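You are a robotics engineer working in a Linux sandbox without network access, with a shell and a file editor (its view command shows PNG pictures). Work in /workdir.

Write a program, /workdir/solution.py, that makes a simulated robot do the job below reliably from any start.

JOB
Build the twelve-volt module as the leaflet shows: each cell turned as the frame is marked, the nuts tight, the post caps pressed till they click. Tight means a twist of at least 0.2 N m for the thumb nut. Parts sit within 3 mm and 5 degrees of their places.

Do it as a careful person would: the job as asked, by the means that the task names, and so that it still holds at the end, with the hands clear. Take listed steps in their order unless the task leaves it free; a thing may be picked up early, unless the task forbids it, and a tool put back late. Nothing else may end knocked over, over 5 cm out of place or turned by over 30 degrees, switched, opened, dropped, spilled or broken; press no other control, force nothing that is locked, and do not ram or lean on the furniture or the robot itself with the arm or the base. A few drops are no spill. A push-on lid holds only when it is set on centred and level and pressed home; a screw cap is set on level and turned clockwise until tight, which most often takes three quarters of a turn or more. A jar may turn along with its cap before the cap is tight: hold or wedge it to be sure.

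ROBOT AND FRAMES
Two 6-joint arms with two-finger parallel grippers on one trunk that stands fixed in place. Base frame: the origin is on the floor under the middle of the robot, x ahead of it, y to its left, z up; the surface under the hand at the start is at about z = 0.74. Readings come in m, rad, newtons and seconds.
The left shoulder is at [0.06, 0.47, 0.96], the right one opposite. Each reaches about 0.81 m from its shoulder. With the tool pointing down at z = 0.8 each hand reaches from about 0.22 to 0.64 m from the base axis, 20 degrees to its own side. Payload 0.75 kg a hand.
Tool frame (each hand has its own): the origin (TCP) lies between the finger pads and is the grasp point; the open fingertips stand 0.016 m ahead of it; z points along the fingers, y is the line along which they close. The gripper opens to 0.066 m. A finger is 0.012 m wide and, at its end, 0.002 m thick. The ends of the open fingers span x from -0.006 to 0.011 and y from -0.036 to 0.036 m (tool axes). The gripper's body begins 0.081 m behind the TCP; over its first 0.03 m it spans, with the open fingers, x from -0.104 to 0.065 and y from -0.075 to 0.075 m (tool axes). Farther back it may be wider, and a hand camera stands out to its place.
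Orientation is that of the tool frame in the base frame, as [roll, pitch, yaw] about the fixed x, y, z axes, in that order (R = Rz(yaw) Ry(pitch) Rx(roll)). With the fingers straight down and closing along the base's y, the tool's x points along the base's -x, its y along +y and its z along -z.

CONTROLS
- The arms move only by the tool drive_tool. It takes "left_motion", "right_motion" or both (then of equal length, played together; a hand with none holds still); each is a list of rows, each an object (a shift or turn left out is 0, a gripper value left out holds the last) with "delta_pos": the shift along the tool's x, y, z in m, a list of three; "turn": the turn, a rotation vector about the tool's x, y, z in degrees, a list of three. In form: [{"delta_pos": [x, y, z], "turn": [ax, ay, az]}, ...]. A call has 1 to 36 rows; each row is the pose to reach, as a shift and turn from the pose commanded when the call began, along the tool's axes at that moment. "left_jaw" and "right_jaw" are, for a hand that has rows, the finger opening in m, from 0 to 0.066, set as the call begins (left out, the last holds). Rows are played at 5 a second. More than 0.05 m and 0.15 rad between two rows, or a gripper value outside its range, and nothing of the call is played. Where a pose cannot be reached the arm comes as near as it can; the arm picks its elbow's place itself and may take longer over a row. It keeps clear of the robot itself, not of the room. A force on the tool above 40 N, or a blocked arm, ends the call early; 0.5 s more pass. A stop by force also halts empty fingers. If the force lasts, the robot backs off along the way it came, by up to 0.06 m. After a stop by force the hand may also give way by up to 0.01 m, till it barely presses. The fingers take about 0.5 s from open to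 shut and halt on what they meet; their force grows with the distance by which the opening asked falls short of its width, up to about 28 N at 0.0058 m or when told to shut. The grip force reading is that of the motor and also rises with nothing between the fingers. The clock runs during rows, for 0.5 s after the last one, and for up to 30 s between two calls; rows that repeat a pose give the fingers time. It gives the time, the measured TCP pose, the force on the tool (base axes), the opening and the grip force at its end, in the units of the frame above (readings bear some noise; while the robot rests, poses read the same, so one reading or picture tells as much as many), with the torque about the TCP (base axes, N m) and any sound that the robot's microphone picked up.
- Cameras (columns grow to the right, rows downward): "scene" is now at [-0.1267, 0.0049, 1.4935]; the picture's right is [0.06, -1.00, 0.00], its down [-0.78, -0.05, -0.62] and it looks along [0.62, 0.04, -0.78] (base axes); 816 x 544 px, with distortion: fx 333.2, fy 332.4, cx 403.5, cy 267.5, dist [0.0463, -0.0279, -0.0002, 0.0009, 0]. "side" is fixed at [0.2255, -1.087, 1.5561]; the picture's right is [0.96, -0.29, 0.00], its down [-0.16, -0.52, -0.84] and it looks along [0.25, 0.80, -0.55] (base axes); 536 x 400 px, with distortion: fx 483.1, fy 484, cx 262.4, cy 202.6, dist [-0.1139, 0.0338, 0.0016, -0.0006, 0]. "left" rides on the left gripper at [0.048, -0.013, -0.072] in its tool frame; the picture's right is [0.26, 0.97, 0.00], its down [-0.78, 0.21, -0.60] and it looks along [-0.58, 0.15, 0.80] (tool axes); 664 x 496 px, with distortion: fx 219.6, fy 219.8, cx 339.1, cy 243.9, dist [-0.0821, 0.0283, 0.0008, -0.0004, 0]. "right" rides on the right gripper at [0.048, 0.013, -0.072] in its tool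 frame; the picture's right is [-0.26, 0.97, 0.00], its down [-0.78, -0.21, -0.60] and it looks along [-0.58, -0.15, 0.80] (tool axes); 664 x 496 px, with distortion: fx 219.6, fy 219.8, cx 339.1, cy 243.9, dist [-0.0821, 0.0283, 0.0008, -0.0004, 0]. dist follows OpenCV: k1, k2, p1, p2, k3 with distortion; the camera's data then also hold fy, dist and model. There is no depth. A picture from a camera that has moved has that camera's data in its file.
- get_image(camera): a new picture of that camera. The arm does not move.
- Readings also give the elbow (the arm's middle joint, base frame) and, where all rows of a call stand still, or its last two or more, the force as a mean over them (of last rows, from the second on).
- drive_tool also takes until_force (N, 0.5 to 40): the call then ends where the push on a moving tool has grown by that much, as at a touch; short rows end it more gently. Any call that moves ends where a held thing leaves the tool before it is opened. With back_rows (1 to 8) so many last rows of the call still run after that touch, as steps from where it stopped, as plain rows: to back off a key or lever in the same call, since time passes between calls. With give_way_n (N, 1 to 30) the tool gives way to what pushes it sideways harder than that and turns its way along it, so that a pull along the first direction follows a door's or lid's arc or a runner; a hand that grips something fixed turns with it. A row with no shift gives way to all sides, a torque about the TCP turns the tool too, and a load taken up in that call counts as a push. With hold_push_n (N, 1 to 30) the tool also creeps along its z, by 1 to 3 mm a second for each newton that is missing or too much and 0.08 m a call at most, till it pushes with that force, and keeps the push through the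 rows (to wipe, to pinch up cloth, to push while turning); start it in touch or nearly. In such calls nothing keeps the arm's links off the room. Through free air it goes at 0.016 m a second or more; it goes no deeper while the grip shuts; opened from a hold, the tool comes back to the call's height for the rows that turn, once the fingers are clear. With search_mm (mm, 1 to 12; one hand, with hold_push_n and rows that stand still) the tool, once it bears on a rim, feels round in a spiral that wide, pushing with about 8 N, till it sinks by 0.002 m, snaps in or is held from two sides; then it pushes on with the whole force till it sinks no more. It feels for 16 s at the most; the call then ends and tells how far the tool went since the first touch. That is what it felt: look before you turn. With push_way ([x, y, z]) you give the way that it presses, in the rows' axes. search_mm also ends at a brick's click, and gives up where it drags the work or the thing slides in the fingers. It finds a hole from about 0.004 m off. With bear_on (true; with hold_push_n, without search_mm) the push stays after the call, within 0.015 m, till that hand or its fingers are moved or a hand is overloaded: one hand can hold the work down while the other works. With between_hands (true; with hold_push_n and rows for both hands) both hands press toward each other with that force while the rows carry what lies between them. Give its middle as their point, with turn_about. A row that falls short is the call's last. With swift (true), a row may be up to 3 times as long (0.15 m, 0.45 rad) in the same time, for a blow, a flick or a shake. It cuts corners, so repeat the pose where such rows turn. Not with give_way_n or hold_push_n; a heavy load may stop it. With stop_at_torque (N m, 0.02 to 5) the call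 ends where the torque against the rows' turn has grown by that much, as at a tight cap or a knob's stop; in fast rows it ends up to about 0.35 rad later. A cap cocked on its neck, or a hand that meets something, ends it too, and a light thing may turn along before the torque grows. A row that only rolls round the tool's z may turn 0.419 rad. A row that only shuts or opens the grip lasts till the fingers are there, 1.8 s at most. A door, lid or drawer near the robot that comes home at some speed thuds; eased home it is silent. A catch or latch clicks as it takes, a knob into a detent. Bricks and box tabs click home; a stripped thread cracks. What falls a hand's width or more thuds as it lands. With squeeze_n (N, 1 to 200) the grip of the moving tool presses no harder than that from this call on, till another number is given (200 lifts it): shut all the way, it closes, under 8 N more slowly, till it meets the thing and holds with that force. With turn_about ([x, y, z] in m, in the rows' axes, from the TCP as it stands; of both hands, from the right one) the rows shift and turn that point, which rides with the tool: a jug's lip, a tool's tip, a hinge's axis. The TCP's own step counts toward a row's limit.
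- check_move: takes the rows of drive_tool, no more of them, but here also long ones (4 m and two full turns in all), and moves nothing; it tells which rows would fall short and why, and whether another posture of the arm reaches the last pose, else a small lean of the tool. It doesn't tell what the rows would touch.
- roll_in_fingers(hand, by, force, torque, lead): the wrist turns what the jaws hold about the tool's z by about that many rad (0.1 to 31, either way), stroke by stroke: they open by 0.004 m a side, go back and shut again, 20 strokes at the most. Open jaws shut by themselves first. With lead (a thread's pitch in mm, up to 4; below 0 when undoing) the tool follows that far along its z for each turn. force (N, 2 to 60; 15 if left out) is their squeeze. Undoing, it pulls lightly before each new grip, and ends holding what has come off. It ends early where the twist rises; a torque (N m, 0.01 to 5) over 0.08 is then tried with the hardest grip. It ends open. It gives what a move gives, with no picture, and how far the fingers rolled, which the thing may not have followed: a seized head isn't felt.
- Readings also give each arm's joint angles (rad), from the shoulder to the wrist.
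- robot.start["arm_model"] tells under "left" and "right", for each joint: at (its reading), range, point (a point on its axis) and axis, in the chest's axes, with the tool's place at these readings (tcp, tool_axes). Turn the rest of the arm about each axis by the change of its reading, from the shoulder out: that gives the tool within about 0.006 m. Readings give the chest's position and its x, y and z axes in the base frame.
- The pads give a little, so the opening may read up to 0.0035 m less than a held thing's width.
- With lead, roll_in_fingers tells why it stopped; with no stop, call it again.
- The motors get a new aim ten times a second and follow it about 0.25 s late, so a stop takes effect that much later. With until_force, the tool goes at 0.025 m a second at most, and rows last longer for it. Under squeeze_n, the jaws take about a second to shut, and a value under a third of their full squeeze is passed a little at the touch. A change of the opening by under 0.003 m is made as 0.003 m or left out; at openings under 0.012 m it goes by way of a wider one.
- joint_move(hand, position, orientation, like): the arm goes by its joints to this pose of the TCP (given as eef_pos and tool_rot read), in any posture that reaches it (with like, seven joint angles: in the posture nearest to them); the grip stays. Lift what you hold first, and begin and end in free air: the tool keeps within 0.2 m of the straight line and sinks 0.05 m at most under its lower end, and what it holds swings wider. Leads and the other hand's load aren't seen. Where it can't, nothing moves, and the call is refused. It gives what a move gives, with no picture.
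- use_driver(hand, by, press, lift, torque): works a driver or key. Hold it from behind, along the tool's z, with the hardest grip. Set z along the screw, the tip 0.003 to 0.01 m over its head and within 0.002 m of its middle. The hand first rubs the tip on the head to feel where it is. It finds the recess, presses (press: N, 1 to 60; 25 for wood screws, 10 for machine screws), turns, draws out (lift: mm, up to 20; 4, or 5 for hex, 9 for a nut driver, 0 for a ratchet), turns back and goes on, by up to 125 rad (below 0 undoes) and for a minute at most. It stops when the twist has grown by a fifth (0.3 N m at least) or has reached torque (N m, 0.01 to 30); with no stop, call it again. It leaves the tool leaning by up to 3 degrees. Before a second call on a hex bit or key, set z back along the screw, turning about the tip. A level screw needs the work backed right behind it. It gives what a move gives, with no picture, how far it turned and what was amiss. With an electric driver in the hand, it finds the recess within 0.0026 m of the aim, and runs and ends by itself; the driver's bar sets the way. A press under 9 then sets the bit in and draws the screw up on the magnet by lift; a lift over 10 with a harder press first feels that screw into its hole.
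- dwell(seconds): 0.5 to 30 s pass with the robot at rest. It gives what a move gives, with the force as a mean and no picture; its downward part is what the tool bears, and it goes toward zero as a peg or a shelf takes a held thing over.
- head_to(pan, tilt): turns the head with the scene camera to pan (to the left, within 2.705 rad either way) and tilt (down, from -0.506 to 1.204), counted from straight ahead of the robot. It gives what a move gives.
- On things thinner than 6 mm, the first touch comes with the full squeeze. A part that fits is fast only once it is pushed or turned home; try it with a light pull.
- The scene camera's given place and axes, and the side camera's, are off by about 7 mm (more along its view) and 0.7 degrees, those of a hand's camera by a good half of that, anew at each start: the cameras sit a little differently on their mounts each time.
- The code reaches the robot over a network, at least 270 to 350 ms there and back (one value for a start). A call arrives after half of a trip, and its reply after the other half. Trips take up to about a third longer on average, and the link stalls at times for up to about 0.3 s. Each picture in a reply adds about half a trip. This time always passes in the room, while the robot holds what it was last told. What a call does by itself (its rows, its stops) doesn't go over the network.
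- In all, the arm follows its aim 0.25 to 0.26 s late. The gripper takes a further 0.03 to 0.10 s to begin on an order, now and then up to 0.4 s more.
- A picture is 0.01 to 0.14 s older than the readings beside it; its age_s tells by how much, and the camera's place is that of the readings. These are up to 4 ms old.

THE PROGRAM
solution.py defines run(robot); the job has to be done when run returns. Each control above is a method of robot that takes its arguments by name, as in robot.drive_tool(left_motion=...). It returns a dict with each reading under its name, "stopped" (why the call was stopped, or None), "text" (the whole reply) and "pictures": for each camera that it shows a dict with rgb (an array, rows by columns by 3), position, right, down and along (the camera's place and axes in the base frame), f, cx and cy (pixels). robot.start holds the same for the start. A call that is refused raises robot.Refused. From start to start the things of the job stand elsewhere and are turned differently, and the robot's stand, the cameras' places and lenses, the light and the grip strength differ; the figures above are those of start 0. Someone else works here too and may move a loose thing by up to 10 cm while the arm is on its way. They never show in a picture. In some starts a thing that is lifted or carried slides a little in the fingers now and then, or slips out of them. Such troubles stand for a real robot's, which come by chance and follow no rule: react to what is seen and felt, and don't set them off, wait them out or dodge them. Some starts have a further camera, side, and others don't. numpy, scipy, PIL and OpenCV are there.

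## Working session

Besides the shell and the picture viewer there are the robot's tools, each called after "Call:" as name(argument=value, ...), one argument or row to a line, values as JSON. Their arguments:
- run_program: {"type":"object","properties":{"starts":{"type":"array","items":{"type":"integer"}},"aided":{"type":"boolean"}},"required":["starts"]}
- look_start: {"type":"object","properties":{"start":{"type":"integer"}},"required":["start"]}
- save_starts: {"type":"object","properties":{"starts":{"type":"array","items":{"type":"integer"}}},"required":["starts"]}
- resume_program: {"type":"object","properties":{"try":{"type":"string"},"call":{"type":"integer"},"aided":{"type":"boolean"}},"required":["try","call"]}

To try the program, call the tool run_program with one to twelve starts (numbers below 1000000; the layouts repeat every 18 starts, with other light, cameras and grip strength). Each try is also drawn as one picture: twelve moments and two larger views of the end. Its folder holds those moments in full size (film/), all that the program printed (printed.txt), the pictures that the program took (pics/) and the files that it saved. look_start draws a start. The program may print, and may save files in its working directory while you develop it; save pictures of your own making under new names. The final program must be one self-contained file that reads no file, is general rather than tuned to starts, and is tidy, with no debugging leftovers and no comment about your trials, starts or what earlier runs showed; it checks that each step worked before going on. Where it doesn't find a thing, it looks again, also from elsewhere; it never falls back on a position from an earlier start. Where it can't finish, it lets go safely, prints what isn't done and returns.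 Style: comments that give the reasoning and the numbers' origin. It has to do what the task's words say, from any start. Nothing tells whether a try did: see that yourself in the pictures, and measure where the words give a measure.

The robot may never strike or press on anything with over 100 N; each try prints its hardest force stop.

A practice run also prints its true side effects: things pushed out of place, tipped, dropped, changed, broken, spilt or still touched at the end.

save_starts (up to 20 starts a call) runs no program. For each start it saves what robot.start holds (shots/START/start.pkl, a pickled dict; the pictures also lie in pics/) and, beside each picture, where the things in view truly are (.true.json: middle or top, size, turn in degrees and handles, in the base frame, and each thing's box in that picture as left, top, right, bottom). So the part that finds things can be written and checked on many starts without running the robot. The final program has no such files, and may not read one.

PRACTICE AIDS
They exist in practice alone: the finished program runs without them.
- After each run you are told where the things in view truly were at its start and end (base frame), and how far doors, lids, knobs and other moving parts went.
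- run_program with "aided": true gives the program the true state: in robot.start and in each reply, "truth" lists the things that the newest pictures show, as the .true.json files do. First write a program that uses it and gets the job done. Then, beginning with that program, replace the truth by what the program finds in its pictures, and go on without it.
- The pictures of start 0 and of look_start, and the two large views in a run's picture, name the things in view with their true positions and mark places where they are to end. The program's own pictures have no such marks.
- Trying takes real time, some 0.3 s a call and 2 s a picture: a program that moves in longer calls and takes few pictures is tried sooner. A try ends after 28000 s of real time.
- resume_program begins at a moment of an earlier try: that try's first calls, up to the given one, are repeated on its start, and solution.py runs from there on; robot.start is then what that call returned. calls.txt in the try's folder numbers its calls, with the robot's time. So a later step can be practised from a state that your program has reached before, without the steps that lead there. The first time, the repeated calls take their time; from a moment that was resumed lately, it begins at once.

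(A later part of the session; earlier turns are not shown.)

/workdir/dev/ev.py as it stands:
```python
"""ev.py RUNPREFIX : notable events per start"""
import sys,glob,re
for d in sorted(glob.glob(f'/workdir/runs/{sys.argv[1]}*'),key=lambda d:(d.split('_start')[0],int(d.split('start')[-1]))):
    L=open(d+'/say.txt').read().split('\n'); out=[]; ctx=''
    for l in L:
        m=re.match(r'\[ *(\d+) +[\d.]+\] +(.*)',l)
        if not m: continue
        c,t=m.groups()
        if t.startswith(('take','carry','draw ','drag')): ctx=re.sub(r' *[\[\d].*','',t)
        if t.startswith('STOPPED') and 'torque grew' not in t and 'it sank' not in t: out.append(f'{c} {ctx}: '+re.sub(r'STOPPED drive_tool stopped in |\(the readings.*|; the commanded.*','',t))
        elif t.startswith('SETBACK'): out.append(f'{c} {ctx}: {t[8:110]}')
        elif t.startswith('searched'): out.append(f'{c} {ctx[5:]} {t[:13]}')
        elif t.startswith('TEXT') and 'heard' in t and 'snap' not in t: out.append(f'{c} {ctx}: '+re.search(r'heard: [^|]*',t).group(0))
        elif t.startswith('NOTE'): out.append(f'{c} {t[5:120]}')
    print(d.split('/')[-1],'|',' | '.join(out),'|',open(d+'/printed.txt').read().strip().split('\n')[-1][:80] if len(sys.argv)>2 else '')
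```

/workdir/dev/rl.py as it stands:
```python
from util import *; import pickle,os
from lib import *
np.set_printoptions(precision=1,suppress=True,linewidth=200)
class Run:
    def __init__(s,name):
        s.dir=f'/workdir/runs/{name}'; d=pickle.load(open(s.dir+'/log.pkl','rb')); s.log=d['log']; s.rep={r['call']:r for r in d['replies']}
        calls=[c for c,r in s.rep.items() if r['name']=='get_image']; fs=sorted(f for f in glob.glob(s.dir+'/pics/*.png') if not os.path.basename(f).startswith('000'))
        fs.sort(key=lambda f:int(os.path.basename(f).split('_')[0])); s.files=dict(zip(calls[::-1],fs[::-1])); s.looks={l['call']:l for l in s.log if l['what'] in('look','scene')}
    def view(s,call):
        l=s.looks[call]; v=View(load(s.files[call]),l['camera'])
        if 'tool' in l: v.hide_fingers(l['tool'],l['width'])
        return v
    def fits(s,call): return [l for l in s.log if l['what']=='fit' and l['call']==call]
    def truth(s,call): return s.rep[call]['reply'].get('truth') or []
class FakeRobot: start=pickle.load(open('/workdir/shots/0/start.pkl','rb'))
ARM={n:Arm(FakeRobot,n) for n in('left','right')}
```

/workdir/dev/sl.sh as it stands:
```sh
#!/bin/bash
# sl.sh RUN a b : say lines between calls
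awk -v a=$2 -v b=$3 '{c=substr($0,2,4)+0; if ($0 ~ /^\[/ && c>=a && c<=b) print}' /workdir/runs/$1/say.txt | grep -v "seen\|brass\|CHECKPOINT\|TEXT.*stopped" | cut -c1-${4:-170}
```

Call:
run_program(
  starts=[1,4,7,13,16,19,22,25,28,31,34,37],
  aided=true,
)

```text
start 1: the program ran to its end; ended at 1794 s after 873 calls; force stops 0; side effects: none; picture: runs/025_start1/film.png
truly, at the start (base frame, m): module frame middle [0.551, 0.003, 0.762], turned -91.0 degrees; red-post cell middle [0.565, 0.214, 0.793], turned -55.0 degrees; two-stud cell middle [0.584, 0.308, 0.79], turned 84.0 degrees; two-stud cell middle [0.62, 0.371, 0.79], turned -100.0 degrees; black-post cell middle [0.591, 0.453, 0.793], turned -91.0 degrees; sleeved copper link middle [0.656, -0.387, 0.747], turned -99.0 degrees; sleeved copper link middle [0.61, -0.242, 0.747], turned -90.0 degrees; sleeved copper link middle [0.417, -0.374, 0.747], turned -81.0 degrees; thumb nut middle [0.492, -0.172, 0.753], turned -97.0 degrees; thumb nut middle [0.486, -0.222, 0.753], turned -97.0 degrees; thumb nut middle [0.48, -0.272, 0.753], turned -97.0 degrees; thumb nut middle [0.543, -0.179, 0.753], turned -97.0 degrees; thumb nut middle [0.537, -0.228, 0.753], turned -97.0 degrees; thumb nut middle [0.531, -0.278, 0.753], turned -97.0 degrees; red post cap middle [0.424, 0.053, 0.753], turned -86.0 degrees; black post cap middle [0.387, -0.029, 0.753], turned -102.0 degrees
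truly, at the end (base frame, m): module frame middle [0.379, 0.155, 0.762], turned -93.0 degrees; red-post cell middle [0.39, 0.223, 0.802], turned -93.0 degrees; two-stud cell middle [0.388, 0.177, 0.799], turned 87.0 degrees; two-stud cell middle [0.386, 0.132, 0.799], turned -94.0 degrees; black-post cell middle [0.383, 0.085, 0.802], turned 87.0 degrees; sleeved copper link middle [0.417, 0.106, 0.842], turned -93.0 degrees; sleeved copper link middle [0.422, 0.197, 0.842], turned -93.0 degrees; sleeved copper link middle [0.356, 0.155, 0.842], turned 86.0 degrees; thumb nut middle [0.422, 0.221, 0.846], turned -38.0 degrees; thumb nut middle [0.356, 0.179, 0.846], turned -47.0 degrees; thumb nut middle [0.418, 0.13, 0.846], turned -36.0 degrees; thumb nut middle [0.42, 0.175, 0.846], turned -43.0 degrees; thumb nut middle [0.354, 0.134, 0.846], turned -25.0 degrees; thumb nut middle [0.415, 0.083, 0.846], turned -154.0 degrees; red post cap middle [0.358, 0.225, 0.848], turned -136.0 degrees; black post cap middle [0.351, 0.087, 0.848], turned -97.0 degrees
The module is built.
ended well at 1794.0 873

start 4: the program ran to its end; ended at 1829 s after 925 calls; force stops 0; side effects: none; picture: runs/025_start4/film.png
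truly, at the start (base frame, m): module frame middle [0.587, 0.039, 0.762], turned -76.0 degrees; red-post cell middle [0.667, 0.229, 0.793], turned -96.0 degrees; two-stud cell middle [0.579, 0.299, 0.79], turned 74.0 degrees; two-stud cell middle [0.736, 0.353, 0.79], turned -110.0 degrees; black-post cell middle [0.699, 0.424, 0.793], turned -93.0 degrees; sleeved copper link middle [0.648, -0.405, 0.747], turned -122.0 degrees; sleeved copper link middle [0.722, -0.307, 0.747], turned -102.0 degrees; sleeved copper link middle [0.445, -0.4, 0.747], turned -112.0 degrees; thumb nut middle [0.512, -0.178, 0.753], turned -63.0 degrees; thumb nut middle [0.534, -0.223, 0.753], turned -63.0 degrees; thumb nut middle [0.557, -0.268, 0.753], turned -63.0 degrees; thumb nut middle [0.558, -0.155, 0.753], turned -63.0 degrees; thumb nut middle [0.581, -0.2, 0.753], turned -63.0 degrees; thumb nut middle [0.603, -0.244, 0.753], turned -63.0 degrees; red post cap middle [0.454, 0.053, 0.753], turned -91.0 degrees; black post cap middle [0.408, 0.047, 0.753], turned -105.0 degrees
truly, at the end (base frame, m): module frame middle [0.412, 0.171, 0.762], turned -77.0 degrees; red-post cell middle [0.404, 0.24, 0.802], turned -77.0 degrees; two-stud cell middle [0.415, 0.195, 0.799], turned 103.0 degrees; two-stud cell middle [0.425, 0.151, 0.799], turned -78.0 degrees; black-post cell middle [0.435, 0.105, 0.802], turned 103.0 degrees; sleeved copper link middle [0.462, 0.135, 0.842], turned -78.0 degrees; sleeved copper link middle [0.39, 0.165, 0.842], turned 102.0 degrees; sleeved copper link middle [0.441, 0.224, 0.842], turned -78.0 degrees; thumb nut middle [0.435, 0.247, 0.846], turned -85.0 degrees; thumb nut middle [0.383, 0.188, 0.846], turned -60.0 degrees; thumb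 nut middle [0.456, 0.158, 0.846], turned -60.0 degrees; thumb nut middle [0.446, 0.202, 0.846], turned -54.0 degrees; thumb nut middle [0.393, 0.144, 0.846], turned -60.0 degrees; thumb nut middle [0.466, 0.112, 0.846], turned -59.0 degrees; red post cap middle [0.372, 0.233, 0.848], turned -123.0 degrees; black post cap middle [0.404, 0.098, 0.848], turned -126.0 degrees
The module is built.
ended well at 1828.4 925

start 7: the program ran to its end; ended at 2055 s after 1000 calls; force stops 1, the hardest at 40 N; side effects: none; picture: runs/025_start7/film.png
truly, at the start (base frame, m): module frame middle [0.532, 0.033, 0.762], turned -96.0 degrees; red-post cell middle [0.672, 0.207, 0.793], turned -109.0 degrees; two-stud cell middle [0.689, 0.304, 0.79], turned 96.0 degrees; two-stud cell middle [0.542, 0.277, 0.79], turned -84.0 degrees; black-post cell middle [0.568, 0.367, 0.793], turned -116.0 degrees; sleeved copper link middle [0.682, -0.339, 0.747], turned -55.0 degrees; sleeved copper link middle [0.467, -0.378, 0.747], turned -105.0 degrees; sleeved copper link middle [0.622, -0.318, 0.747], turned -82.0 degrees; thumb nut middle [0.476, -0.163, 0.753], turned -86.0 degrees; thumb nut middle [0.48, -0.212, 0.753], turned -86.0 degrees; thumb nut middle [0.483, -0.262, 0.753], turned -86.0 degrees; thumb nut middle [0.528, -0.159, 0.753], turned -86.0 degrees; thumb nut middle [0.531, -0.209, 0.753], turned -86.0 degrees; thumb nut middle [0.535, -0.259, 0.753], turned -86.0 degrees; red post cap middle [0.383, 0.06, 0.753], turned -109.0 degrees; black post cap middle [0.397, -0.014, 0.753], turned -88.0 degrees
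truly, at the end (base frame, m): module frame middle [0.391, 0.174, 0.762], turned -103.0 degrees; red-post cell middle [0.414, 0.239, 0.802], turned -103.0 degrees; two-stud cell middle [0.392, 0.15, 0.799], turned -104.0 degrees; two-stud cell middle [0.403, 0.194, 0.799], turned 76.0 degrees; black-post cell middle [0.382, 0.106, 0.802], turned 76.0 degrees; sleeved copper link middle [0.418, 0.119, 0.842], turned -105.0 degrees; sleeved copper link middle [0.439, 0.208, 0.842], turned 75.0 degrees; sleeved copper link middle [0.367, 0.179, 0.842], turned 74.0 degrees; thumb nut middle [0.445, 0.231, 0.846], turned -54.0 degrees; thumb nut middle [0.372, 0.202, 0.846], turned -110.0 degrees; thumb nut middle [0.424, 0.143, 0.846], turned -64.0 degrees; thumb nut middle [0.434, 0.186, 0.846], turned -53.0 degrees; thumb nut middle [0.361, 0.158, 0.846], turned -42.0 degrees; thumb nut middle [0.413, 0.098, 0.846], turned 153.0 degrees; red post cap middle [0.383, 0.246, 0.848], turned -166.0 degrees; black post cap middle [0.33, 0.484, 0.753], turned 1.0 degrees
Not done, since the red cap does not click: red cap, black cap
ended well at 2054.4 1000

start 13: the program ran to its end; ended at 1884 s after 925 calls; force stops 0; side effects: none; picture: runs/025_start13/film.png
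truly, at the start (base frame, m): module frame middle [0.587, 0.084, 0.762], turned -87.0 degrees; red-post cell middle [0.613, 0.254, 0.793], turned -87.0 degrees; two-stud cell middle [0.587, 0.321, 0.79], turned 82.0 degrees; two-stud cell middle [0.67, 0.433, 0.79], turned -77.0 degrees; black-post cell middle [0.513, 0.493, 0.793], turned -64.0 degrees; sleeved copper link middle [0.654, -0.23, 0.747], turned -60.0 degrees; sleeved copper link middle [0.621, -0.334, 0.747], turned -80.0 degrees; sleeved copper link middle [0.475, -0.351, 0.747], turned -64.0 degrees; thumb nut middle [0.481, -0.094, 0.753], turned -100.0 degrees; thumb nut middle [0.472, -0.144, 0.753], turned -100.0 degrees; thumb nut middle [0.464, -0.193, 0.753], turned -100.0 degrees; thumb nut middle [0.532, -0.103, 0.753], turned -100.0 degrees; thumb nut middle [0.524, -0.152, 0.753], turned -100.0 degrees; thumb nut middle [0.515, -0.202, 0.753], turned -100.0 degrees; red post cap middle [0.389, -0.015, 0.753], turned -99.0 degrees; black post cap middle [0.458, 0.124, 0.753], turned -107.0 degrees
truly, at the end (base frame, m): module frame middle [0.434, 0.181, 0.762], turned -89.0 degrees; red-post cell middle [0.439, 0.25, 0.802], turned -89.0 degrees; two-stud cell middle [0.44, 0.204, 0.799], turned 91.0 degrees; two-stud cell middle [0.441, 0.158, 0.799], turned -89.0 degrees; black-post cell middle [0.443, 0.113, 0.802], turned 91.0 degrees; sleeved copper link middle [0.471, 0.227, 0.842], turned -90.0 degrees; sleeved copper link middle [0.474, 0.135, 0.842], turned -89.0 degrees; sleeved copper link middle [0.409, 0.181, 0.842], turned 91.0 degrees; thumb nut middle [0.471, 0.251, 0.846], turned 9.0 degrees; thumb nut middle [0.472, 0.204, 0.846], turned -122.0 degrees; thumb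 nut middle [0.473, 0.158, 0.846], turned -162.0 degrees; thumb nut middle [0.408, 0.203, 0.846], turned -163.0 degrees; thumb nut middle [0.409, 0.158, 0.846], turned -125.0 degrees; thumb nut middle [0.475, 0.113, 0.846], turned -105.0 degrees; red post cap middle [0.407, 0.249, 0.848], turned -114.0 degrees; black post cap middle [0.411, 0.112, 0.848], turned -150.0 degrees
The module is built.
ended well at 1884.1 925

start 16: the program ran to its end; ended at 1850 s after 942 calls; force stops 0; side effects: none; picture: runs/025_start16/film.png
truly, at the start (base frame, m): module frame middle [0.587, 0.023, 0.762], turned -90.0 degrees; red-post cell middle [0.504, 0.184, 0.793], turned -95.0 degrees; two-stud cell middle [0.613, 0.265, 0.79], turned 87.0 degrees; two-stud cell middle [0.63, 0.377, 0.79], turned -91.0 degrees; black-post cell middle [0.644, 0.48, 0.793], turned -60.0 degrees; sleeved copper link middle [0.678, -0.334, 0.747], turned -81.0 degrees; sleeved copper link middle [0.642, -0.246, 0.747], turned -94.0 degrees; sleeved copper link middle [0.422, -0.265, 0.747], turned -91.0 degrees; thumb nut middle [0.497, -0.173, 0.753], turned -86.0 degrees; thumb nut middle [0.5, -0.223, 0.753], turned -86.0 degrees; thumb nut middle [0.504, -0.273, 0.753], turned -86.0 degrees; thumb nut middle [0.549, -0.169, 0.753], turned -86.0 degrees; thumb nut middle [0.552, -0.219, 0.753], turned -86.0 degrees; thumb nut middle [0.556, -0.269, 0.753], turned -86.0 degrees; red post cap middle [0.466, 0.098, 0.753], turned -97.0 degrees; black post cap middle [0.418, -0.007, 0.753], turned -90.0 degrees
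truly, at the end (base frame, m): module frame middle [0.405, 0.162, 0.762], turned -90.0 degrees; red-post cell middle [0.412, 0.23, 0.802], turned -90.0 degrees; two-stud cell middle [0.412, 0.139, 0.799], turned -91.0 degrees; two-stud cell middle [0.412, 0.185, 0.799], turned 89.0 degrees; black-post cell middle [0.413, 0.093, 0.802], turned 90.0 degrees; sleeved copper link middle [0.445, 0.115, 0.842], turned -91.0 degrees; sleeved copper link middle [0.38, 0.161, 0.842], turned -91.0 degrees; sleeved copper link middle [0.444, 0.206, 0.842], turned 87.0 degrees; thumb nut middle [0.444, 0.23, 0.846], turned -36.0 degrees; thumb nut middle [0.38, 0.185, 0.846], turned -42.0 degrees; thumb nut middle [0.444, 0.139, 0.846], turned -148.0 degrees; thumb nut middle [0.444, 0.185, 0.846], turned -33.0 degrees; thumb nut middle [0.38, 0.14, 0.846], turned -36.0 degrees; thumb nut middle [0.445, 0.093, 0.846], turned -155.0 degrees; red post cap middle [0.38, 0.231, 0.848], turned -113.0 degrees; black post cap middle [0.381, 0.094, 0.848], turned -179.0 degrees
The module is built.
ended well at 1850.0 942

start 19: the program ran to its end; ended at 1771 s after 887 calls; force stops 0; side effects: none; picture: runs/025_start19/film.png
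truly, at the start (base frame, m): module frame middle [0.551, 0.003, 0.762], turned -91.0 degrees; red-post cell middle [0.565, 0.214, 0.793], turned -55.0 degrees; two-stud cell middle [0.584, 0.308, 0.79], turned 84.0 degrees; two-stud cell middle [0.62, 0.371, 0.79], turned -100.0 degrees; black-post cell middle [0.591, 0.453, 0.793], turned -91.0 degrees; sleeved copper link middle [0.656, -0.387, 0.747], turned -99.0 degrees; sleeved copper link middle [0.61, -0.242, 0.747], turned -90.0 degrees; sleeved copper link middle [0.417, -0.374, 0.747], turned -81.0 degrees; thumb nut middle [0.492, -0.172, 0.753], turned -97.0 degrees; thumb nut middle [0.486, -0.222, 0.753], turned -97.0 degrees; thumb nut middle [0.48, -0.272, 0.753], turned -97.0 degrees; thumb nut middle [0.543, -0.179, 0.753], turned -97.0 degrees; thumb nut middle [0.537, -0.228, 0.753], turned -97.0 degrees; thumb nut middle [0.531, -0.278, 0.753], turned -97.0 degrees; red post cap middle [0.424, 0.053, 0.753], turned -86.0 degrees; black post cap middle [0.387, -0.029, 0.753], turned -102.0 degrees
truly, at the end (base frame, m): module frame middle [0.375, 0.154, 0.762], turned -93.0 degrees; red-post cell middle [0.385, 0.223, 0.802], turned -93.0 degrees; two-stud cell middle [0.383, 0.176, 0.799], turned 86.0 degrees; two-stud cell middle [0.381, 0.131, 0.799], turned -94.0 degrees; black-post cell middle [0.379, 0.085, 0.802], turned 87.0 degrees; sleeved copper link middle [0.412, 0.104, 0.842], turned -94.0 degrees; sleeved copper link middle [0.416, 0.198, 0.842], turned -93.0 degrees; sleeved copper link middle [0.351, 0.154, 0.842], turned 86.0 degrees; thumb nut middle [0.417, 0.221, 0.846], turned 110.0 degrees; thumb nut middle [0.352, 0.178, 0.846], turned 66.0 degrees; thumb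 nut middle [0.413, 0.128, 0.846], turned -46.0 degrees; thumb nut middle [0.415, 0.174, 0.846], turned 86.0 degrees; thumb nut middle [0.349, 0.133, 0.846], turned -80.0 degrees; thumb nut middle [0.411, 0.083, 0.846], turned -163.0 degrees; red post cap middle [0.354, 0.225, 0.848], turned -123.0 degrees; black post cap middle [0.347, 0.087, 0.848], turned -94.0 degrees
The module is built.
ended well at 1770.7 887

start 22: the program ran to its end; ended at 1848 s after 916 calls; force stops 0; side effects: none; picture: runs/025_start22/film.png
truly, at the start (base frame, m): module frame middle [0.587, 0.039, 0.762], turned -76.0 degrees; red-post cell middle [0.667, 0.229, 0.793], turned -96.0 degrees; two-stud cell middle [0.579, 0.299, 0.79], turned 74.0 degrees; two-stud cell middle [0.736, 0.353, 0.79], turned -110.0 degrees; black-post cell middle [0.699, 0.424, 0.793], turned -93.0 degrees; sleeved copper link middle [0.648, -0.405, 0.747], turned -122.0 degrees; sleeved copper link middle [0.722, -0.307, 0.747], turned -102.0 degrees; sleeved copper link middle [0.445, -0.4, 0.747], turned -112.0 degrees; thumb nut middle [0.512, -0.178, 0.753], turned -63.0 degrees; thumb nut middle [0.534, -0.223, 0.753], turned -63.0 degrees; thumb nut middle [0.557, -0.268, 0.753], turned -63.0 degrees; thumb nut middle [0.558, -0.155, 0.753], turned -63.0 degrees; thumb nut middle [0.581, -0.2, 0.753], turned -63.0 degrees; thumb nut middle [0.603, -0.244, 0.753], turned -63.0 degrees; red post cap middle [0.454, 0.053, 0.753], turned -91.0 degrees; black post cap middle [0.408, 0.047, 0.753], turned -105.0 degrees
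truly, at the end (base frame, m): module frame middle [0.408, 0.171, 0.762], turned -77.0 degrees; red-post cell middle [0.398, 0.239, 0.802], turned -77.0 degrees; two-stud cell middle [0.409, 0.194, 0.799], turned 103.0 degrees; two-stud cell middle [0.42, 0.15, 0.799], turned -77.0 degrees; black-post cell middle [0.431, 0.106, 0.802], turned 103.0 degrees; sleeved copper link middle [0.458, 0.135, 0.842], turned -77.0 degrees; sleeved copper link middle [0.384, 0.165, 0.842], turned 102.0 degrees; sleeved copper link middle [0.435, 0.223, 0.842], turned -79.0 degrees; thumb nut middle [0.429, 0.246, 0.846], turned -78.0 degrees; thumb nut middle [0.378, 0.187, 0.846], turned -64.0 degrees; thumb nut middle [0.451, 0.158, 0.846], turned -64.0 degrees; thumb nut middle [0.44, 0.202, 0.846], turned -57.0 degrees; thumb nut middle [0.389, 0.143, 0.846], turned -51.0 degrees; thumb nut middle [0.462, 0.113, 0.846], turned -64.0 degrees; red post cap middle [0.367, 0.232, 0.848], turned -124.0 degrees; black post cap middle [0.4, 0.098, 0.848], turned -123.0 degrees
The module is built.
ended well at 1847.5 916

start 25: the program ran to its end; ended at 885 s after 380 calls; force stops 0; side effects: none; picture: runs/025_start25/film.png
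truly, at the start (base frame, m): module frame middle [0.532, 0.033, 0.762], turned -96.0 degrees; red-post cell middle [0.672, 0.207, 0.793], turned -109.0 degrees; two-stud cell middle [0.689, 0.304, 0.79], turned 96.0 degrees; two-stud cell middle [0.542, 0.277, 0.79], turned -84.0 degrees; black-post cell middle [0.568, 0.367, 0.793], turned -116.0 degrees; sleeved copper link middle [0.682, -0.339, 0.747], turned -55.0 degrees; sleeved copper link middle [0.467, -0.378, 0.747], turned -105.0 degrees; sleeved copper link middle [0.622, -0.318, 0.747], turned -82.0 degrees; thumb nut middle [0.476, -0.163, 0.753], turned -86.0 degrees; thumb nut middle [0.48, -0.212, 0.753], turned -86.0 degrees; thumb nut middle [0.483, -0.262, 0.753], turned -86.0 degrees; thumb nut middle [0.528, -0.159, 0.753], turned -86.0 degrees; thumb nut middle [0.531, -0.209, 0.753], turned -86.0 degrees; thumb nut middle [0.535, -0.259, 0.753], turned -86.0 degrees; red post cap middle [0.383, 0.06, 0.753], turned -109.0 degrees; black post cap middle [0.397, -0.014, 0.753], turned -88.0 degrees
truly, at the end (base frame, m): module frame middle [0.39, 0.172, 0.762], turned -98.0 degrees; red-post cell middle [0.408, 0.239, 0.802], turned -98.0 degrees; two-stud cell middle [0.554, 0.406, 0.757], turned -94.0 degrees; two-stud cell middle [0.401, 0.194, 0.799], turned 82.0 degrees; black-post cell middle [0.552, 0.271, 0.757], turned 101.0 degrees; sleeved copper link middle [0.682, -0.339, 0.747], turned -55.0 degrees; sleeved copper link middle [0.467, -0.378, 0.747], turned -105.0 degrees; sleeved copper link middle [0.622, -0.318, 0.747], turned -82.0 degrees; thumb nut middle [0.476, -0.163, 0.753], turned -86.0 degrees; thumb nut middle [0.48, -0.212, 0.753], turned -86.0 degrees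; thumb nut middle [0.483, -0.262, 0.753], turned -86.0 degrees; thumb nut middle [0.528, -0.159, 0.753], turned -86.0 degrees; thumb nut middle [0.531, -0.209, 0.753], turned -86.0 degrees; thumb nut middle [0.535, -0.259, 0.753], turned -86.0 degrees; red post cap middle [0.329, 0.545, 0.753], turned -49.0 degrees; black post cap middle [0.33, 0.485, 0.753], turned 2.0 degrees
Not done, since no cell is to be seen: cell, black-post cell, link, link, link, nut, nut, nut, nut, nut, nut, red cap, black cap
ended well at 884.8 380

start 28: the program ran to its end; ended at 1687 s after 845 calls; force stops 1, the hardest at 40 N; side effects: none; picture: runs/025_start28/film.png
truly, at the start (base frame, m): module frame middle [0.539, -0.091, 0.762], turned -93.0 degrees; red-post cell middle [0.629, 0.061, 0.793], turned -92.0 degrees; two-stud cell middle [0.646, 0.172, 0.79], turned 77.0 degrees; two-stud cell middle [0.52, 0.291, 0.79], turned -89.0 degrees; black-post cell middle [0.579, 0.37, 0.793], turned -103.0 degrees; sleeved copper link middle [0.719, -0.481, 0.747], turned -104.0 degrees; sleeved copper link middle [0.71, -0.342, 0.747], turned -63.0 degrees; sleeved copper link middle [0.446, -0.429, 0.747], turned -110.0 degrees; thumb nut middle [0.566, -0.278, 0.753], turned -90.0 degrees; thumb nut middle [0.566, -0.328, 0.753], turned -90.0 degrees; thumb nut middle [0.567, -0.378, 0.753], turned -90.0 degrees; thumb nut middle [0.618, -0.278, 0.753], turned -90.0 degrees; thumb nut middle [0.618, -0.328, 0.753], turned -90.0 degrees; thumb nut middle [0.619, -0.378, 0.753], turned -90.0 degrees; red post cap middle [0.376, -0.154, 0.753], turned -93.0 degrees; black post cap middle [0.364, -0.073, 0.753], turned -119.0 degrees
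truly, at the end (base frame, m): module frame middle [0.383, 0.17, 0.762], turned -101.0 degrees; red-post cell middle [0.403, 0.237, 0.802], turned -101.0 degrees; two-stud cell middle [0.386, 0.146, 0.799], turned -101.0 degrees; two-stud cell middle [0.395, 0.191, 0.799], turned 78.0 degrees; black-post cell middle [0.376, 0.101, 0.802], turned 79.0 degrees; sleeved copper link middle [0.412, 0.119, 0.842], turned -100.0 degrees; sleeved copper link middle [0.36, 0.175, 0.842], turned -101.0 degrees; sleeved copper link middle [0.43, 0.208, 0.842], turned 77.0 degrees; thumb nut middle [0.434, 0.231, 0.846], turned 92.0 degrees; thumb nut middle [0.364, 0.198, 0.846], turned -171.0 degrees; thumb nut middle [0.398, 0.465, 0.749], turned 145.0 degrees; thumb nut middle [0.426, 0.185, 0.846], turned 6.0 degrees; thumb nut middle [0.354, 0.152, 0.85], turned -93.0 degrees; thumb nut middle [0.619, -0.378, 0.753], turned -90.0 degrees; red post cap middle [0.334, 0.465, 0.753], turned 83.0 degrees; black post cap middle [0.319, 0.403, 0.753], turned -27.0 degrees
Not done, since the nut does not go down on its seat: nut, nut, nut, red cap, black cap
ended well at 1686.9 845

start 31: the program ran to its end; ended at 1744 s after 870 calls; force stops 0; side effects: none; picture: runs/025_start31/film.png
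truly, at the start (base frame, m): module frame middle [0.587, 0.084, 0.762], turned -87.0 degrees; red-post cell middle [0.613, 0.254, 0.793], turned -87.0 degrees; two-stud cell middle [0.587, 0.321, 0.79], turned 82.0 degrees; two-stud cell middle [0.67, 0.433, 0.79], turned -77.0 degrees; black-post cell middle [0.513, 0.493, 0.793], turned -64.0 degrees; sleeved copper link middle [0.654, -0.23, 0.747], turned -60.0 degrees; sleeved copper link middle [0.621, -0.334, 0.747], turned -80.0 degrees; sleeved copper link middle [0.475, -0.351, 0.747], turned -64.0 degrees; thumb nut middle [0.481, -0.094, 0.753], turned -100.0 degrees; thumb nut middle [0.472, -0.144, 0.753], turned -100.0 degrees; thumb nut middle [0.464, -0.193, 0.753], turned -100.0 degrees; thumb nut middle [0.532, -0.103, 0.753], turned -100.0 degrees; thumb nut middle [0.524, -0.152, 0.753], turned -100.0 degrees; thumb nut middle [0.515, -0.202, 0.753], turned -100.0 degrees; red post cap middle [0.389, -0.015, 0.753], turned -99.0 degrees; black post cap middle [0.458, 0.124, 0.753], turned -107.0 degrees
truly, at the end (base frame, m): module frame middle [0.433, 0.182, 0.762], turned -88.0 degrees; red-post cell middle [0.437, 0.25, 0.802], turned -88.0 degrees; two-stud cell middle [0.439, 0.206, 0.799], turned 92.0 degrees; two-stud cell middle [0.44, 0.159, 0.799], turned -88.0 degrees; black-post cell middle [0.442, 0.113, 0.802], turned 92.0 degrees; sleeved copper link middle [0.47, 0.229, 0.842], turned -91.0 degrees; sleeved copper link middle [0.472, 0.136, 0.842], turned -88.0 degrees; sleeved copper link middle [0.409, 0.181, 0.842], turned 93.0 degrees; thumb nut middle [0.469, 0.252, 0.846], turned -8.0 degrees; thumb nut middle [0.471, 0.207, 0.846], turned -120.0 degrees; thumb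 nut middle [0.408, 0.157, 0.846], turned -162.0 degrees; thumb nut middle [0.407, 0.204, 0.846], turned -160.0 degrees; thumb nut middle [0.472, 0.16, 0.846], turned -153.0 degrees; thumb nut middle [0.474, 0.114, 0.846], turned -105.0 degrees; red post cap middle [0.405, 0.249, 0.848], turned -116.0 degrees; black post cap middle [0.41, 0.112, 0.848], turned -113.0 degrees
The module is built.
ended well at 1744.2 870

start 34: the program ran to its end; ended at 1845 s after 933 calls; force stops 0; side effects: none; picture: runs/025_start34/film.png
truly, at the start (base frame, m): module frame middle [0.587, 0.023, 0.762], turned -90.0 degrees; red-post cell middle [0.504, 0.184, 0.793], turned -95.0 degrees; two-stud cell middle [0.613, 0.265, 0.79], turned 87.0 degrees; two-stud cell middle [0.63, 0.377, 0.79], turned -91.0 degrees; black-post cell middle [0.644, 0.48, 0.793], turned -60.0 degrees; sleeved copper link middle [0.678, -0.334, 0.747], turned -81.0 degrees; sleeved copper link middle [0.642, -0.246, 0.747], turned -94.0 degrees; sleeved copper link middle [0.422, -0.265, 0.747], turned -91.0 degrees; thumb nut middle [0.497, -0.173, 0.753], turned -86.0 degrees; thumb nut middle [0.5, -0.223, 0.753], turned -86.0 degrees; thumb nut middle [0.504, -0.273, 0.753], turned -86.0 degrees; thumb nut middle [0.549, -0.169, 0.753], turned -86.0 degrees; thumb nut middle [0.552, -0.219, 0.753], turned -86.0 degrees; thumb nut middle [0.556, -0.269, 0.753], turned -86.0 degrees; red post cap middle [0.466, 0.098, 0.753], turned -97.0 degrees; black post cap middle [0.418, -0.007, 0.753], turned -90.0 degrees
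truly, at the end (base frame, m): module frame middle [0.401, 0.162, 0.762], turned -91.0 degrees; red-post cell middle [0.409, 0.23, 0.802], turned -91.0 degrees; two-stud cell middle [0.408, 0.138, 0.799], turned -91.0 degrees; two-stud cell middle [0.408, 0.185, 0.799], turned 89.0 degrees; black-post cell middle [0.408, 0.093, 0.802], turned 89.0 degrees; sleeved copper link middle [0.44, 0.115, 0.842], turned -91.0 degrees; sleeved copper link middle [0.377, 0.162, 0.842], turned -91.0 degrees; sleeved copper link middle [0.44, 0.206, 0.842], turned 86.0 degrees; thumb nut middle [0.441, 0.23, 0.846], turned -36.0 degrees; thumb nut middle [0.376, 0.185, 0.846], turned -99.0 degrees; thumb nut middle [0.44, 0.138, 0.846], turned 84.0 degrees; thumb nut middle [0.44, 0.184, 0.846], turned -36.0 degrees; thumb nut middle [0.376, 0.139, 0.846], turned -37.0 degrees; thumb nut middle [0.44, 0.093, 0.846], turned 166.0 degrees; red post cap middle [0.377, 0.231, 0.848], turned -110.0 degrees; black post cap middle [0.376, 0.094, 0.848], turned -95.0 degrees
The module is built.
ended well at 1845.0 933

start 37: the program ran to its end; ended at 1822 s after 927 calls; force stops 0; side effects: none; picture: runs/025_start37/film.png
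truly, at the start (base frame, m): module frame middle [0.551, 0.003, 0.762], turned -91.0 degrees; red-post cell middle [0.565, 0.214, 0.793], turned -55.0 degrees; two-stud cell middle [0.584, 0.308, 0.79], turned 84.0 degrees; two-stud cell middle [0.62, 0.371, 0.79], turned -100.0 degrees; black-post cell middle [0.591, 0.453, 0.793], turned -91.0 degrees; sleeved copper link middle [0.656, -0.387, 0.747], turned -99.0 degrees; sleeved copper link middle [0.61, -0.242, 0.747], turned -90.0 degrees; sleeved copper link middle [0.417, -0.374, 0.747], turned -81.0 degrees; thumb nut middle [0.492, -0.172, 0.753], turned -97.0 degrees; thumb nut middle [0.486, -0.222, 0.753], turned -97.0 degrees; thumb nut middle [0.48, -0.272, 0.753], turned -97.0 degrees; thumb nut middle [0.543, -0.179, 0.753], turned -97.0 degrees; thumb nut middle [0.537, -0.228, 0.753], turned -97.0 degrees; thumb nut middle [0.531, -0.278, 0.753], turned -97.0 degrees; red post cap middle [0.424, 0.053, 0.753], turned -86.0 degrees; black post cap middle [0.387, -0.029, 0.753], turned -102.0 degrees
truly, at the end (base frame, m): module frame middle [0.377, 0.158, 0.762], turned -93.0 degrees; red-post cell middle [0.387, 0.226, 0.802], turned -93.0 degrees; two-stud cell middle [0.385, 0.181, 0.799], turned 87.0 degrees; two-stud cell middle [0.383, 0.135, 0.799], turned -93.0 degrees; black-post cell middle [0.382, 0.089, 0.802], turned 87.0 degrees; sleeved copper link middle [0.414, 0.109, 0.842], turned -94.0 degrees; sleeved copper link middle [0.417, 0.202, 0.842], turned -94.0 degrees; sleeved copper link middle [0.353, 0.158, 0.842], turned 87.0 degrees; thumb nut middle [0.419, 0.224, 0.846], turned -44.0 degrees; thumb nut middle [0.353, 0.182, 0.846], turned 178.0 degrees; thumb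 nut middle [0.415, 0.133, 0.846], turned -47.0 degrees; thumb nut middle [0.417, 0.179, 0.846], turned -100.0 degrees; thumb nut middle [0.351, 0.137, 0.846], turned -35.0 degrees; thumb nut middle [0.414, 0.087, 0.846], turned -147.0 degrees; red post cap middle [0.355, 0.227, 0.848], turned -128.0 degrees; black post cap middle [0.35, 0.09, 0.848], turned -85.0 degrees
The module is built.
ended well at 1822.2 927
```

```bash
cd /workdir/dev; python3 ev.py 025 | sed -e "s/Setback('the left arm stopped: stopped in row [0-9]* (left hand): the held thing left the tool; the com[^|]*/slip /g" -e "s/Setback('the right arm stopped: stopped in row [0-9]* (right hand): the held thing left the tool; the c[^|]*/slip /g" | cut -c1-1700
```

```text
025_start1 | 72 drag left: Moved('the frame stands elsewhere') | 85 drag left: Setback('the frame is not to be seen') | 103 red-post cell searched 0.63 | 
025_start4 | 792 take nut: Moved('the nut does not go down on its seat') | 
025_start7 | 233 take link: row 6 (left hand): the held thing left the tool | 233 take link: slip | 393 take nut: Moved('the nut does not go down on its seat') | 566 take nut: Moved('the nut does not go down on its seat') | 748 take nut: Moved('the nut does not go down on its seat') | 750 take nut: Setback('the frame is not to be seen') | 751 take nut: row 6 (left hand): the force on the tool passed its limit at 40 N  | 751 take nut: Setback('the left arm stopped: stopped in row 6 (left hand): the force on the tool passed its limit at | 868 take red cap: Setback('the red cap does not click') | 882 take red cap: Setback('the red cap does not click') | 896 take red cap: Setback('the red cap does not click') | 910 take red cap: Setback('the red cap does not click') | 924 take red cap: Setback('the red cap does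 not click') | 938 take red cap: Setback('the red cap does not click') | 952 take red cap: Setback('the red cap does not click') | 966 take red cap: Setback('the red cap does not click') | 980 take red cap: Setback('the red cap does not click') | 994 take red cap: Setback('the red cap does not click') | 
025_start13 | 807 take nut: Setback('the hand does not settle round the nut') | 825 take nut: Setback('the hand does not settle round the nut') | 
025_start16 | 800 take nut: Setback('the hand does not settle round the nut') | 
025_start19 | 72 drag left: Moved('the frame stands elsewhere') | 298 take nut: Setback('the nut is not to be seen') | 
025_start22 | 601 nut searched 5.79 | 
025_start25 | 147 take cell: row 11 (left hand): the held thing left the tool | 147 take cell: slip | 154 survey {'link': 3, 'nut': 6, 'red cap': 1, 'black cap': 1} | 156 looked for cell {'link': 3, 'nut': 6, 'red cap': 1, 'black cap': 1} | 161 looked for cell {'link': 3, 'nut': 6, 'red cap': 1, 'black cap': 1} | 164 looked for cell {'link': 3, 'nut': 6, 'red cap': 1, 'black cap': 1} | 166 looked for cell {'link': 3, 'nut': 6, 'red cap': 1, 'black cap': 1} | 168 looked for cell {'link': 3, 'nut': 6, 'red cap': 1, 'black cap': 1} | 171 looked for cell {'link': 3, 'nut': 6, 'red cap': 1, 'black cap': 1} | 174 looked for cell {'link': 3, 'nut': 6, 'red cap': 1, 'black cap': 1} | 176 looked for cell {'link': 3, 'nut': 6, 'red cap': 1, 'black cap': 1} | 176 take cell: Setback('no cell is to be seen') | 181 survey {'link': 3, 'nut': 6, 'red cap': 1, 'black cap': 1} | 183 looked for cell {'link': 3, 'nut': 6, 'red cap': 1, 'black cap': 1} | 186 looked for cell {'link': 3, 'nut': 6, 'red cap': 1, 'black cap': 1} | 189 looked for cell {'link': 3, 'nut': 6, 'red cap': 1, 'black cap': 1} | 191 looked for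 cell {'link': 3, 'nut': 6, 'red cap': 1, 'black cap': 1} | 193 looked for cell {'link': 3, 'nut': 6, 'red cap': 1, 'black cap': 1} | 196 looked for cell {'link': 3, 'nut': 6, 'red cap': 1, 'black cap': 1} | 199 looked for cell {'link': 3, 'nut': 6, 'red cap': 1, 'black cap': 1} | 201 looked for cell {'link': 3, 'nut': 6, 'red cap': 1, 'black cap': 1} | 201 take cell: Setback('no cell is to be seen') | 206 survey {'link': 3, 'nut': 6, 'red cap': 1, 'black cap': 1} | 208 looked for cell {'link': 3, 'nut': 6, 'red cap': 1, 'black cap': 1} | 211 looked for cell {'link': 3, 'nut': 6, 're
025_start28 | 40 carry red cap left: Moved('the red cap stands elsewhere') | 107 drag right: row 25 (right hand): the force on the tool passed its limit at 40 N  | 201 take cell: row 8 (left hand): the held thing left the tool | 201 take cell: slip | 644 take nut: Moved('the nut does not go down on its seat') | 652 take nut: Moved('the nut does not go down on its seat') | 653 take nut: row 5 (left hand): the held thing left the tool | 653 take nut: slip | 696 nut searched 28.8 | 697 take nut: Moved('the nut does not go down on its seat') | 714 nut searched 22.2 | 715 take nut: Moved('the nut does not go down on its seat') | 723 nut searched 24.7 | 724 take nut: Moved('the nut does not go down on its seat') | 760 nut searched 22.0 | 761 take nut: Moved('the nut does not go down on its seat') | 775 nut searched 21.9 | 776 take nut: Moved('the nut does not go down on its seat') | 793 nut searched 23.2 | 794 take nut: Moved('the nut does not go down on its seat') | 832 nut searched 22.6 | 833 take nut: Moved('the nut does not go down on its seat') | 
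025_start31 |  | 
025_start34 | 785 take nut: Moved('the nut does not go down on its seat') | 
025_start37 | 70 drag left: Setback('the frame is not to be seen') | 246 take link: row 6 (left hand): the held thing left the tool | 246 take link: slip | 
```

```bash
cd /workdir/dev; ./sl.sh 025_start7 843 884 200 | grep -v "direct frame\|focus" | head -60; cat cl.py
```

```text
[843 1700.2]    turn 0.899 0.310 0.023 32.800
[844 1701.2]    turn 0.952 0.350 0.023 32.400
[844 1701.2]    tight 0.055 18 39.620
[847 1705.0]    learn left [ 0.    0.    0.25  0.07 -0.17  0.  ] 0.303
[847 1705.0]    inspect nut 0.900 50 [ 0.12  0.71  1.75  1.34 -0.08  0.01] 0.636
[847 1705.0] take red cap [337.95 539.12 740.  ]
[849 1711.4]    direct red cap 0.933 75 [ 1.72  1.07  3.07  0.23  0.01 -0.  ]
[851 1713.4]    direct red cap 0.921 76 [ 0.05  0.05 -0.33 -0.18  0.28  0.01]
[852 1715.3]    at grasp red cap [ 1.18 -0.03  0.12  0.24 -0.31 -0.41]
[853 1716.8]    shut 0.022 32.700
[855 1721.4]    held red cap 0.875 40 [-0.57 -0.07  1.37  0.3   1.03 -0.01]
[855 1721.4]    line up [-0.02 -0.27 20.86  0.79  0.11 -0.27]
[857 1723.6]    held red cap 0.925 40 [-0.07  0.    0.16 -0.11  0.11  0.  ]
[857 1723.6]    line up [-0.68 -0.33  0.58  0.12  0.23 -0.33]
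[858 1725.9]    in 14.401 [1.8, -2.1, 4.5] 0.022
[859 1727.5]    down 0.711 [0.8, -2.2, 18.6] 0.022
[860 1727.5]    held red cap 0.800 40 [ 0.29  0.01 -0.4  -0.1   0.39  0.  ]
[860 1727.5]    seated red cap [0.44 0.34 0.22] 0.324
[863 1731.4]    learn left [ 0.    0.    0.87  0.31 -0.39  0.  ] 2.665
[863 1731.4]    inspect red cap 0.933 75 [0.11 0.43 2.57 0.17 0.54 0.  ] 0.875
[866 1740.2]    press 14 [-4.5, 3.0, 16.0] [ 0.06 -0.21  0.4 ]
[867 1744.7]    press 22 [-2.6, 2.4, 23.9] [ 0.39 -0.19  0.37]
[868 1749.1]    press 30 [-8.5, 4.7, 32.5] [ 0.78 -0.38  0.3 ]
[868 1749.1] SETBACK Setback('the red cap does not click')
[877 1764.5]    learn left [ 0.07  0.45  1.23  0.29 -0.28 -0.04] 2.371
[877 1764.5]    inspect red cap 0.895 76 [ 0.08  0.49  2.93  0.27 -0.02  0.  ] 0.889
[880 1773.0]    press 14 [-1.6, 0.8, 15.6] [ 0.33 -0.83  0.12]
[881 1777.5]    press 22 [-4.3, 3.0, 23.8] [ 0.66 -0.91  0.06]
[882 1781.9]    press 30 [-7.2, 4.5, 32.1] [ 0.98 -0.88  0.34]
[882 1781.9] SETBACK Setback('the red cap does not click')
"""cl.py RUN a b [arm]: calls"""
from rl import *
import sys
r=Run(sys.argv[1]); h=sys.argv[4] if len(sys.argv)>4 else 'left'
for c in range(int(sys.argv[2]),int(sys.argv[3])+1):
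    if c not in r.rep: continue
    x=r.rep[c]; rp=x['reply']; m=x['kw'].get(h+'_motion')
    if h+'_eef_pos' in rp: print(c,x['name'][:5],len(m or []),(np.array(m[-1]['delta_pos'])*1e3 if m else ''),{k.replace(h,''):(round(v,4) if isinstance(v,float) else v) for k,v in x['kw'].items() if 'motion' not in k and x['name']=='drive_tool'},np.array(rp[h+'_eef_pos'])*1e3,np.array(rp[h+'_tool_rot'])*57.3,rp[h+'_force'],rp[h+'_moment'][2],rp[h+'_width'],(rp['stopped'] or '')[10:60])
```

```bash
cd /workdir/dev; cat rl.py; grep -h -B3 "snap" ../runs/02[45]*/say.txt | grep "TEXT.*snap\|down\|press" | cut -c1-110 | awk '{$1="";$2="";print}' | grep -v "^ *down" | sort | uniq -c | sort -rn | head -20; python3 - <<E
from rl import *
import glob,os
for d in sorted(glob.glob('/workdir/runs/02[45]*')):
    r=Run(os.path.basename(d))
    print(os.path.basename(d),[(c,x['name'][:5],x['kw'].get('hold_push_n'),x['reply'].get('heard'),x['reply']['left_force'][2]) for c,x in r.rep.items() if x['reply'].get('heard')])
E
```

```text
from util import *; import pickle,os
from lib import *
np.set_printoptions(precision=1,suppress=True,linewidth=200)
class Run:
    def __init__(s,name):
        s.dir=f'/workdir/runs/{name}'; d=pickle.load(open(s.dir+'/log.pkl','rb')); s.log=d['log']; s.rep={r['call']:r for r in d['replies']}
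        calls=[c for c,r in s.rep.items() if r['name']=='get_image']; fs=sorted(f for f in glob.glob(s.dir+'/pics/*.png') if not os.path.basename(f).startswith('000'))
        fs.sort(key=lambda f:int(os.path.basename(f).split('_')[0])); s.files=dict(zip(calls[::-1],fs[::-1])); s.looks={l['call']:l for l in s.log if l['what'] in('look','scene')}
    def view(s,call):
        l=s.looks[call]; v=View(load(s.files[call]),l['camera'])
        if 'tool' in l: v.hide_fingers(l['tool'],l['width'])
        return v
    def fits(s,call): return [l for l in s.log if l['what']=='fit' and l['call']==call]
    def truth(s,call): return s.rep[call]['reply'].get('truth') or []
class FakeRobot: start=pickle.load(open('/workdir/shots/0/start.pkl','rb'))
ARM={n:Arm(FakeRobot,n) for n in('left','right')}
     24   TEXT drive_tool heard: snap
      1   press 14 [1.2, -1.9, 17.1] [ 1.85 -0.09 0.54]
      1   press 14 [-1.8, 0.8, 16.9] [0.05 0.61 0.95]
024_start10 [(327, 'drive', None, 'thud', -1.1)]
024_start2 [(821, 'drive', None, 'snap', -1.9), (852, 'drive', 14, 'snap', 15.0)]
024_start3 [(784, 'drive', None, 'snap', 0.4), (814, 'drive', 14, 'snap', 15.1)]
024_start6 [(895, 'drive', None, 'snap', 20.5), (926, 'drive', 22, 'snap', 24.6)]
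025_start1 [(829, 'drive', None, 'snap', 18.8), (862, 'drive', 14, 'snap', 18.3)]
025_start13 [(886, 'drive', None, 'snap', 16.5), (909, 'drive', None, 'snap', 13.6)]
025_start16 [(901, 'drive', None, 'snap', 16.3), (933, 'drive', 14, 'snap', 14.6)]
025_start19 [(842, 'drive', None, 'snap', 17.2), (876, 'drive', 14, 'snap', 15.0)]
025_start22 [(881, 'drive', 14, 'snap', 18.2), (905, 'drive', 14, 'snap', 16.5)]
025_start25 []
025_start28 []
025_start31 [(836, 'drive', 14, 'snap', 14.8), (859, 'drive', 14, 'snap', 16.3)]
025_start34 [(897, 'drive', 14, 'snap', 17.0), (922, 'drive', 22, 'snap', 24.0)]
025_start37 [(891, 'drive', 14, 'snap', 17.0), (916, 'drive', 14, 'snap', 19.2)]
025_start4 [(882, 'drive', None, 'snap', 0.1), (914, 'drive', 14, 'snap', 16.2)]
025_start7 []
```

```bash
cd /workdir/dev; python3 - <<E
from rl import *
np.set_printoptions(precision=4,suppress=True)
for n,cs in (('025_start7',range(858,900)),('025_start34',range(885,934)),('025_start31',range(825,870))):
    r=Run(n); print(n)
    for c in cs:
        x=r.rep.get(c)
        if not x: continue
        if x['reply'].get('heard'): print(c,'snap')
        if x['name']=='get_image':
            t=[t for t in r.truth(c) if 'cap' in t['name'] or 'post cell' in t['name']]
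            print(c,[(a['name'][:11],a['centre'],a['tilt']) for a in t if 'cap' in a['name'] and a['centre'][2]>.8])
print(r.truth(860)[-1] if r.truth(860) else r.truth(862)[-1])
E
```

```text
025_start7
860 [('red post ca', [0.381, 0.247, 0.848], 1)]
863 [('red post ca', [0.381, 0.247, 0.848], 0)]
875 [('red post ca', [0.381, 0.247, 0.848], 0)]
877 [('red post ca', [0.381, 0.247, 0.848], 0)]
889 [('red post ca', [0.381, 0.247, 0.848], 0)]
891 [('red post ca', [0.381, 0.247, 0.848], 0)]
025_start34
886 [('red post ca', [0.375, 0.232, 0.875], 1)]
888 [('red post ca', [0.376, 0.231, 0.876], 2)]
891 [('red post ca', [0.377, 0.231, 0.849], 2)]
894 [('red post ca', [0.377, 0.231, 0.849], 0)]
897 snap
901 [('red post ca', [0.377, 0.231, 0.848], 0)]
903 [('red post ca', [0.377, 0.231, 0.848], 0)]
905 [('red post ca', [0.377, 0.231, 0.848], 0)]
910 [('red post ca', [0.377, 0.231, 0.848], 0), ('black post ', [0.373, 0.092, 0.899], 1)]
912 [('red post ca', [0.377, 0.231, 0.848], 0), ('black post ', [0.375, 0.094, 0.874], 1)]
915 [('red post ca', [0.377, 0.231, 0.848], 0), ('black post ', [0.376, 0.093, 0.849], 1)]
918 [('red post ca', [0.377, 0.231, 0.848], 0), ('black post ', [0.376, 0.094, 0.849], 0)]
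922 snap
926 [('red post ca', [0.377, 0.231, 0.848], 0), ('black post ', [0.376, 0.094, 0.848], 0)]
025_start31
825 [('red post ca', [0.405, 0.247, 0.897], 1)]
827 [('red post ca', [0.404, 0.249, 0.876], 1)]
830 [('red post ca', [0.405, 0.249, 0.849], 1)]
833 [('red post ca', [0.405, 0.25, 0.849], 0)]
836 snap
840 [('red post ca', [0.405, 0.249, 0.848], 0)]
842 [('red post ca', [0.405, 0.249, 0.848], 0)]
844 [('red post ca', [0.405, 0.249, 0.848], 0)]
848 [('red post ca', [0.405, 0.249, 0.848], 0), ('black post ', [0.411, 0.111, 0.902], 0)]
850 [('red post ca', [0.405, 0.249, 0.848], 0), ('black post ', [0.408, 0.113, 0.876], 1)]
853 [('red post ca', [0.405, 0.249, 0.848], 0), ('black post ', [0.41, 0.112, 0.849], 0)]
856 [('red post ca', [0.405, 0.249, 0.848], 0), ('black post ', [0.41, 0.112, 0.849], 0)]
859 snap
863 [('red post ca', [0.405, 0.249, 0.848], 0), ('black post ', [0.41, 0.112, 0.848], 0)]
{'name': 'black post cap', 'centre': [0.41, 0.112, 0.848], 'size': [0.022, 0.022, 0.026], 'yaw': -113.0, 'tilt': 0, 'foot_top_z': [0.835, 0.861]}
```

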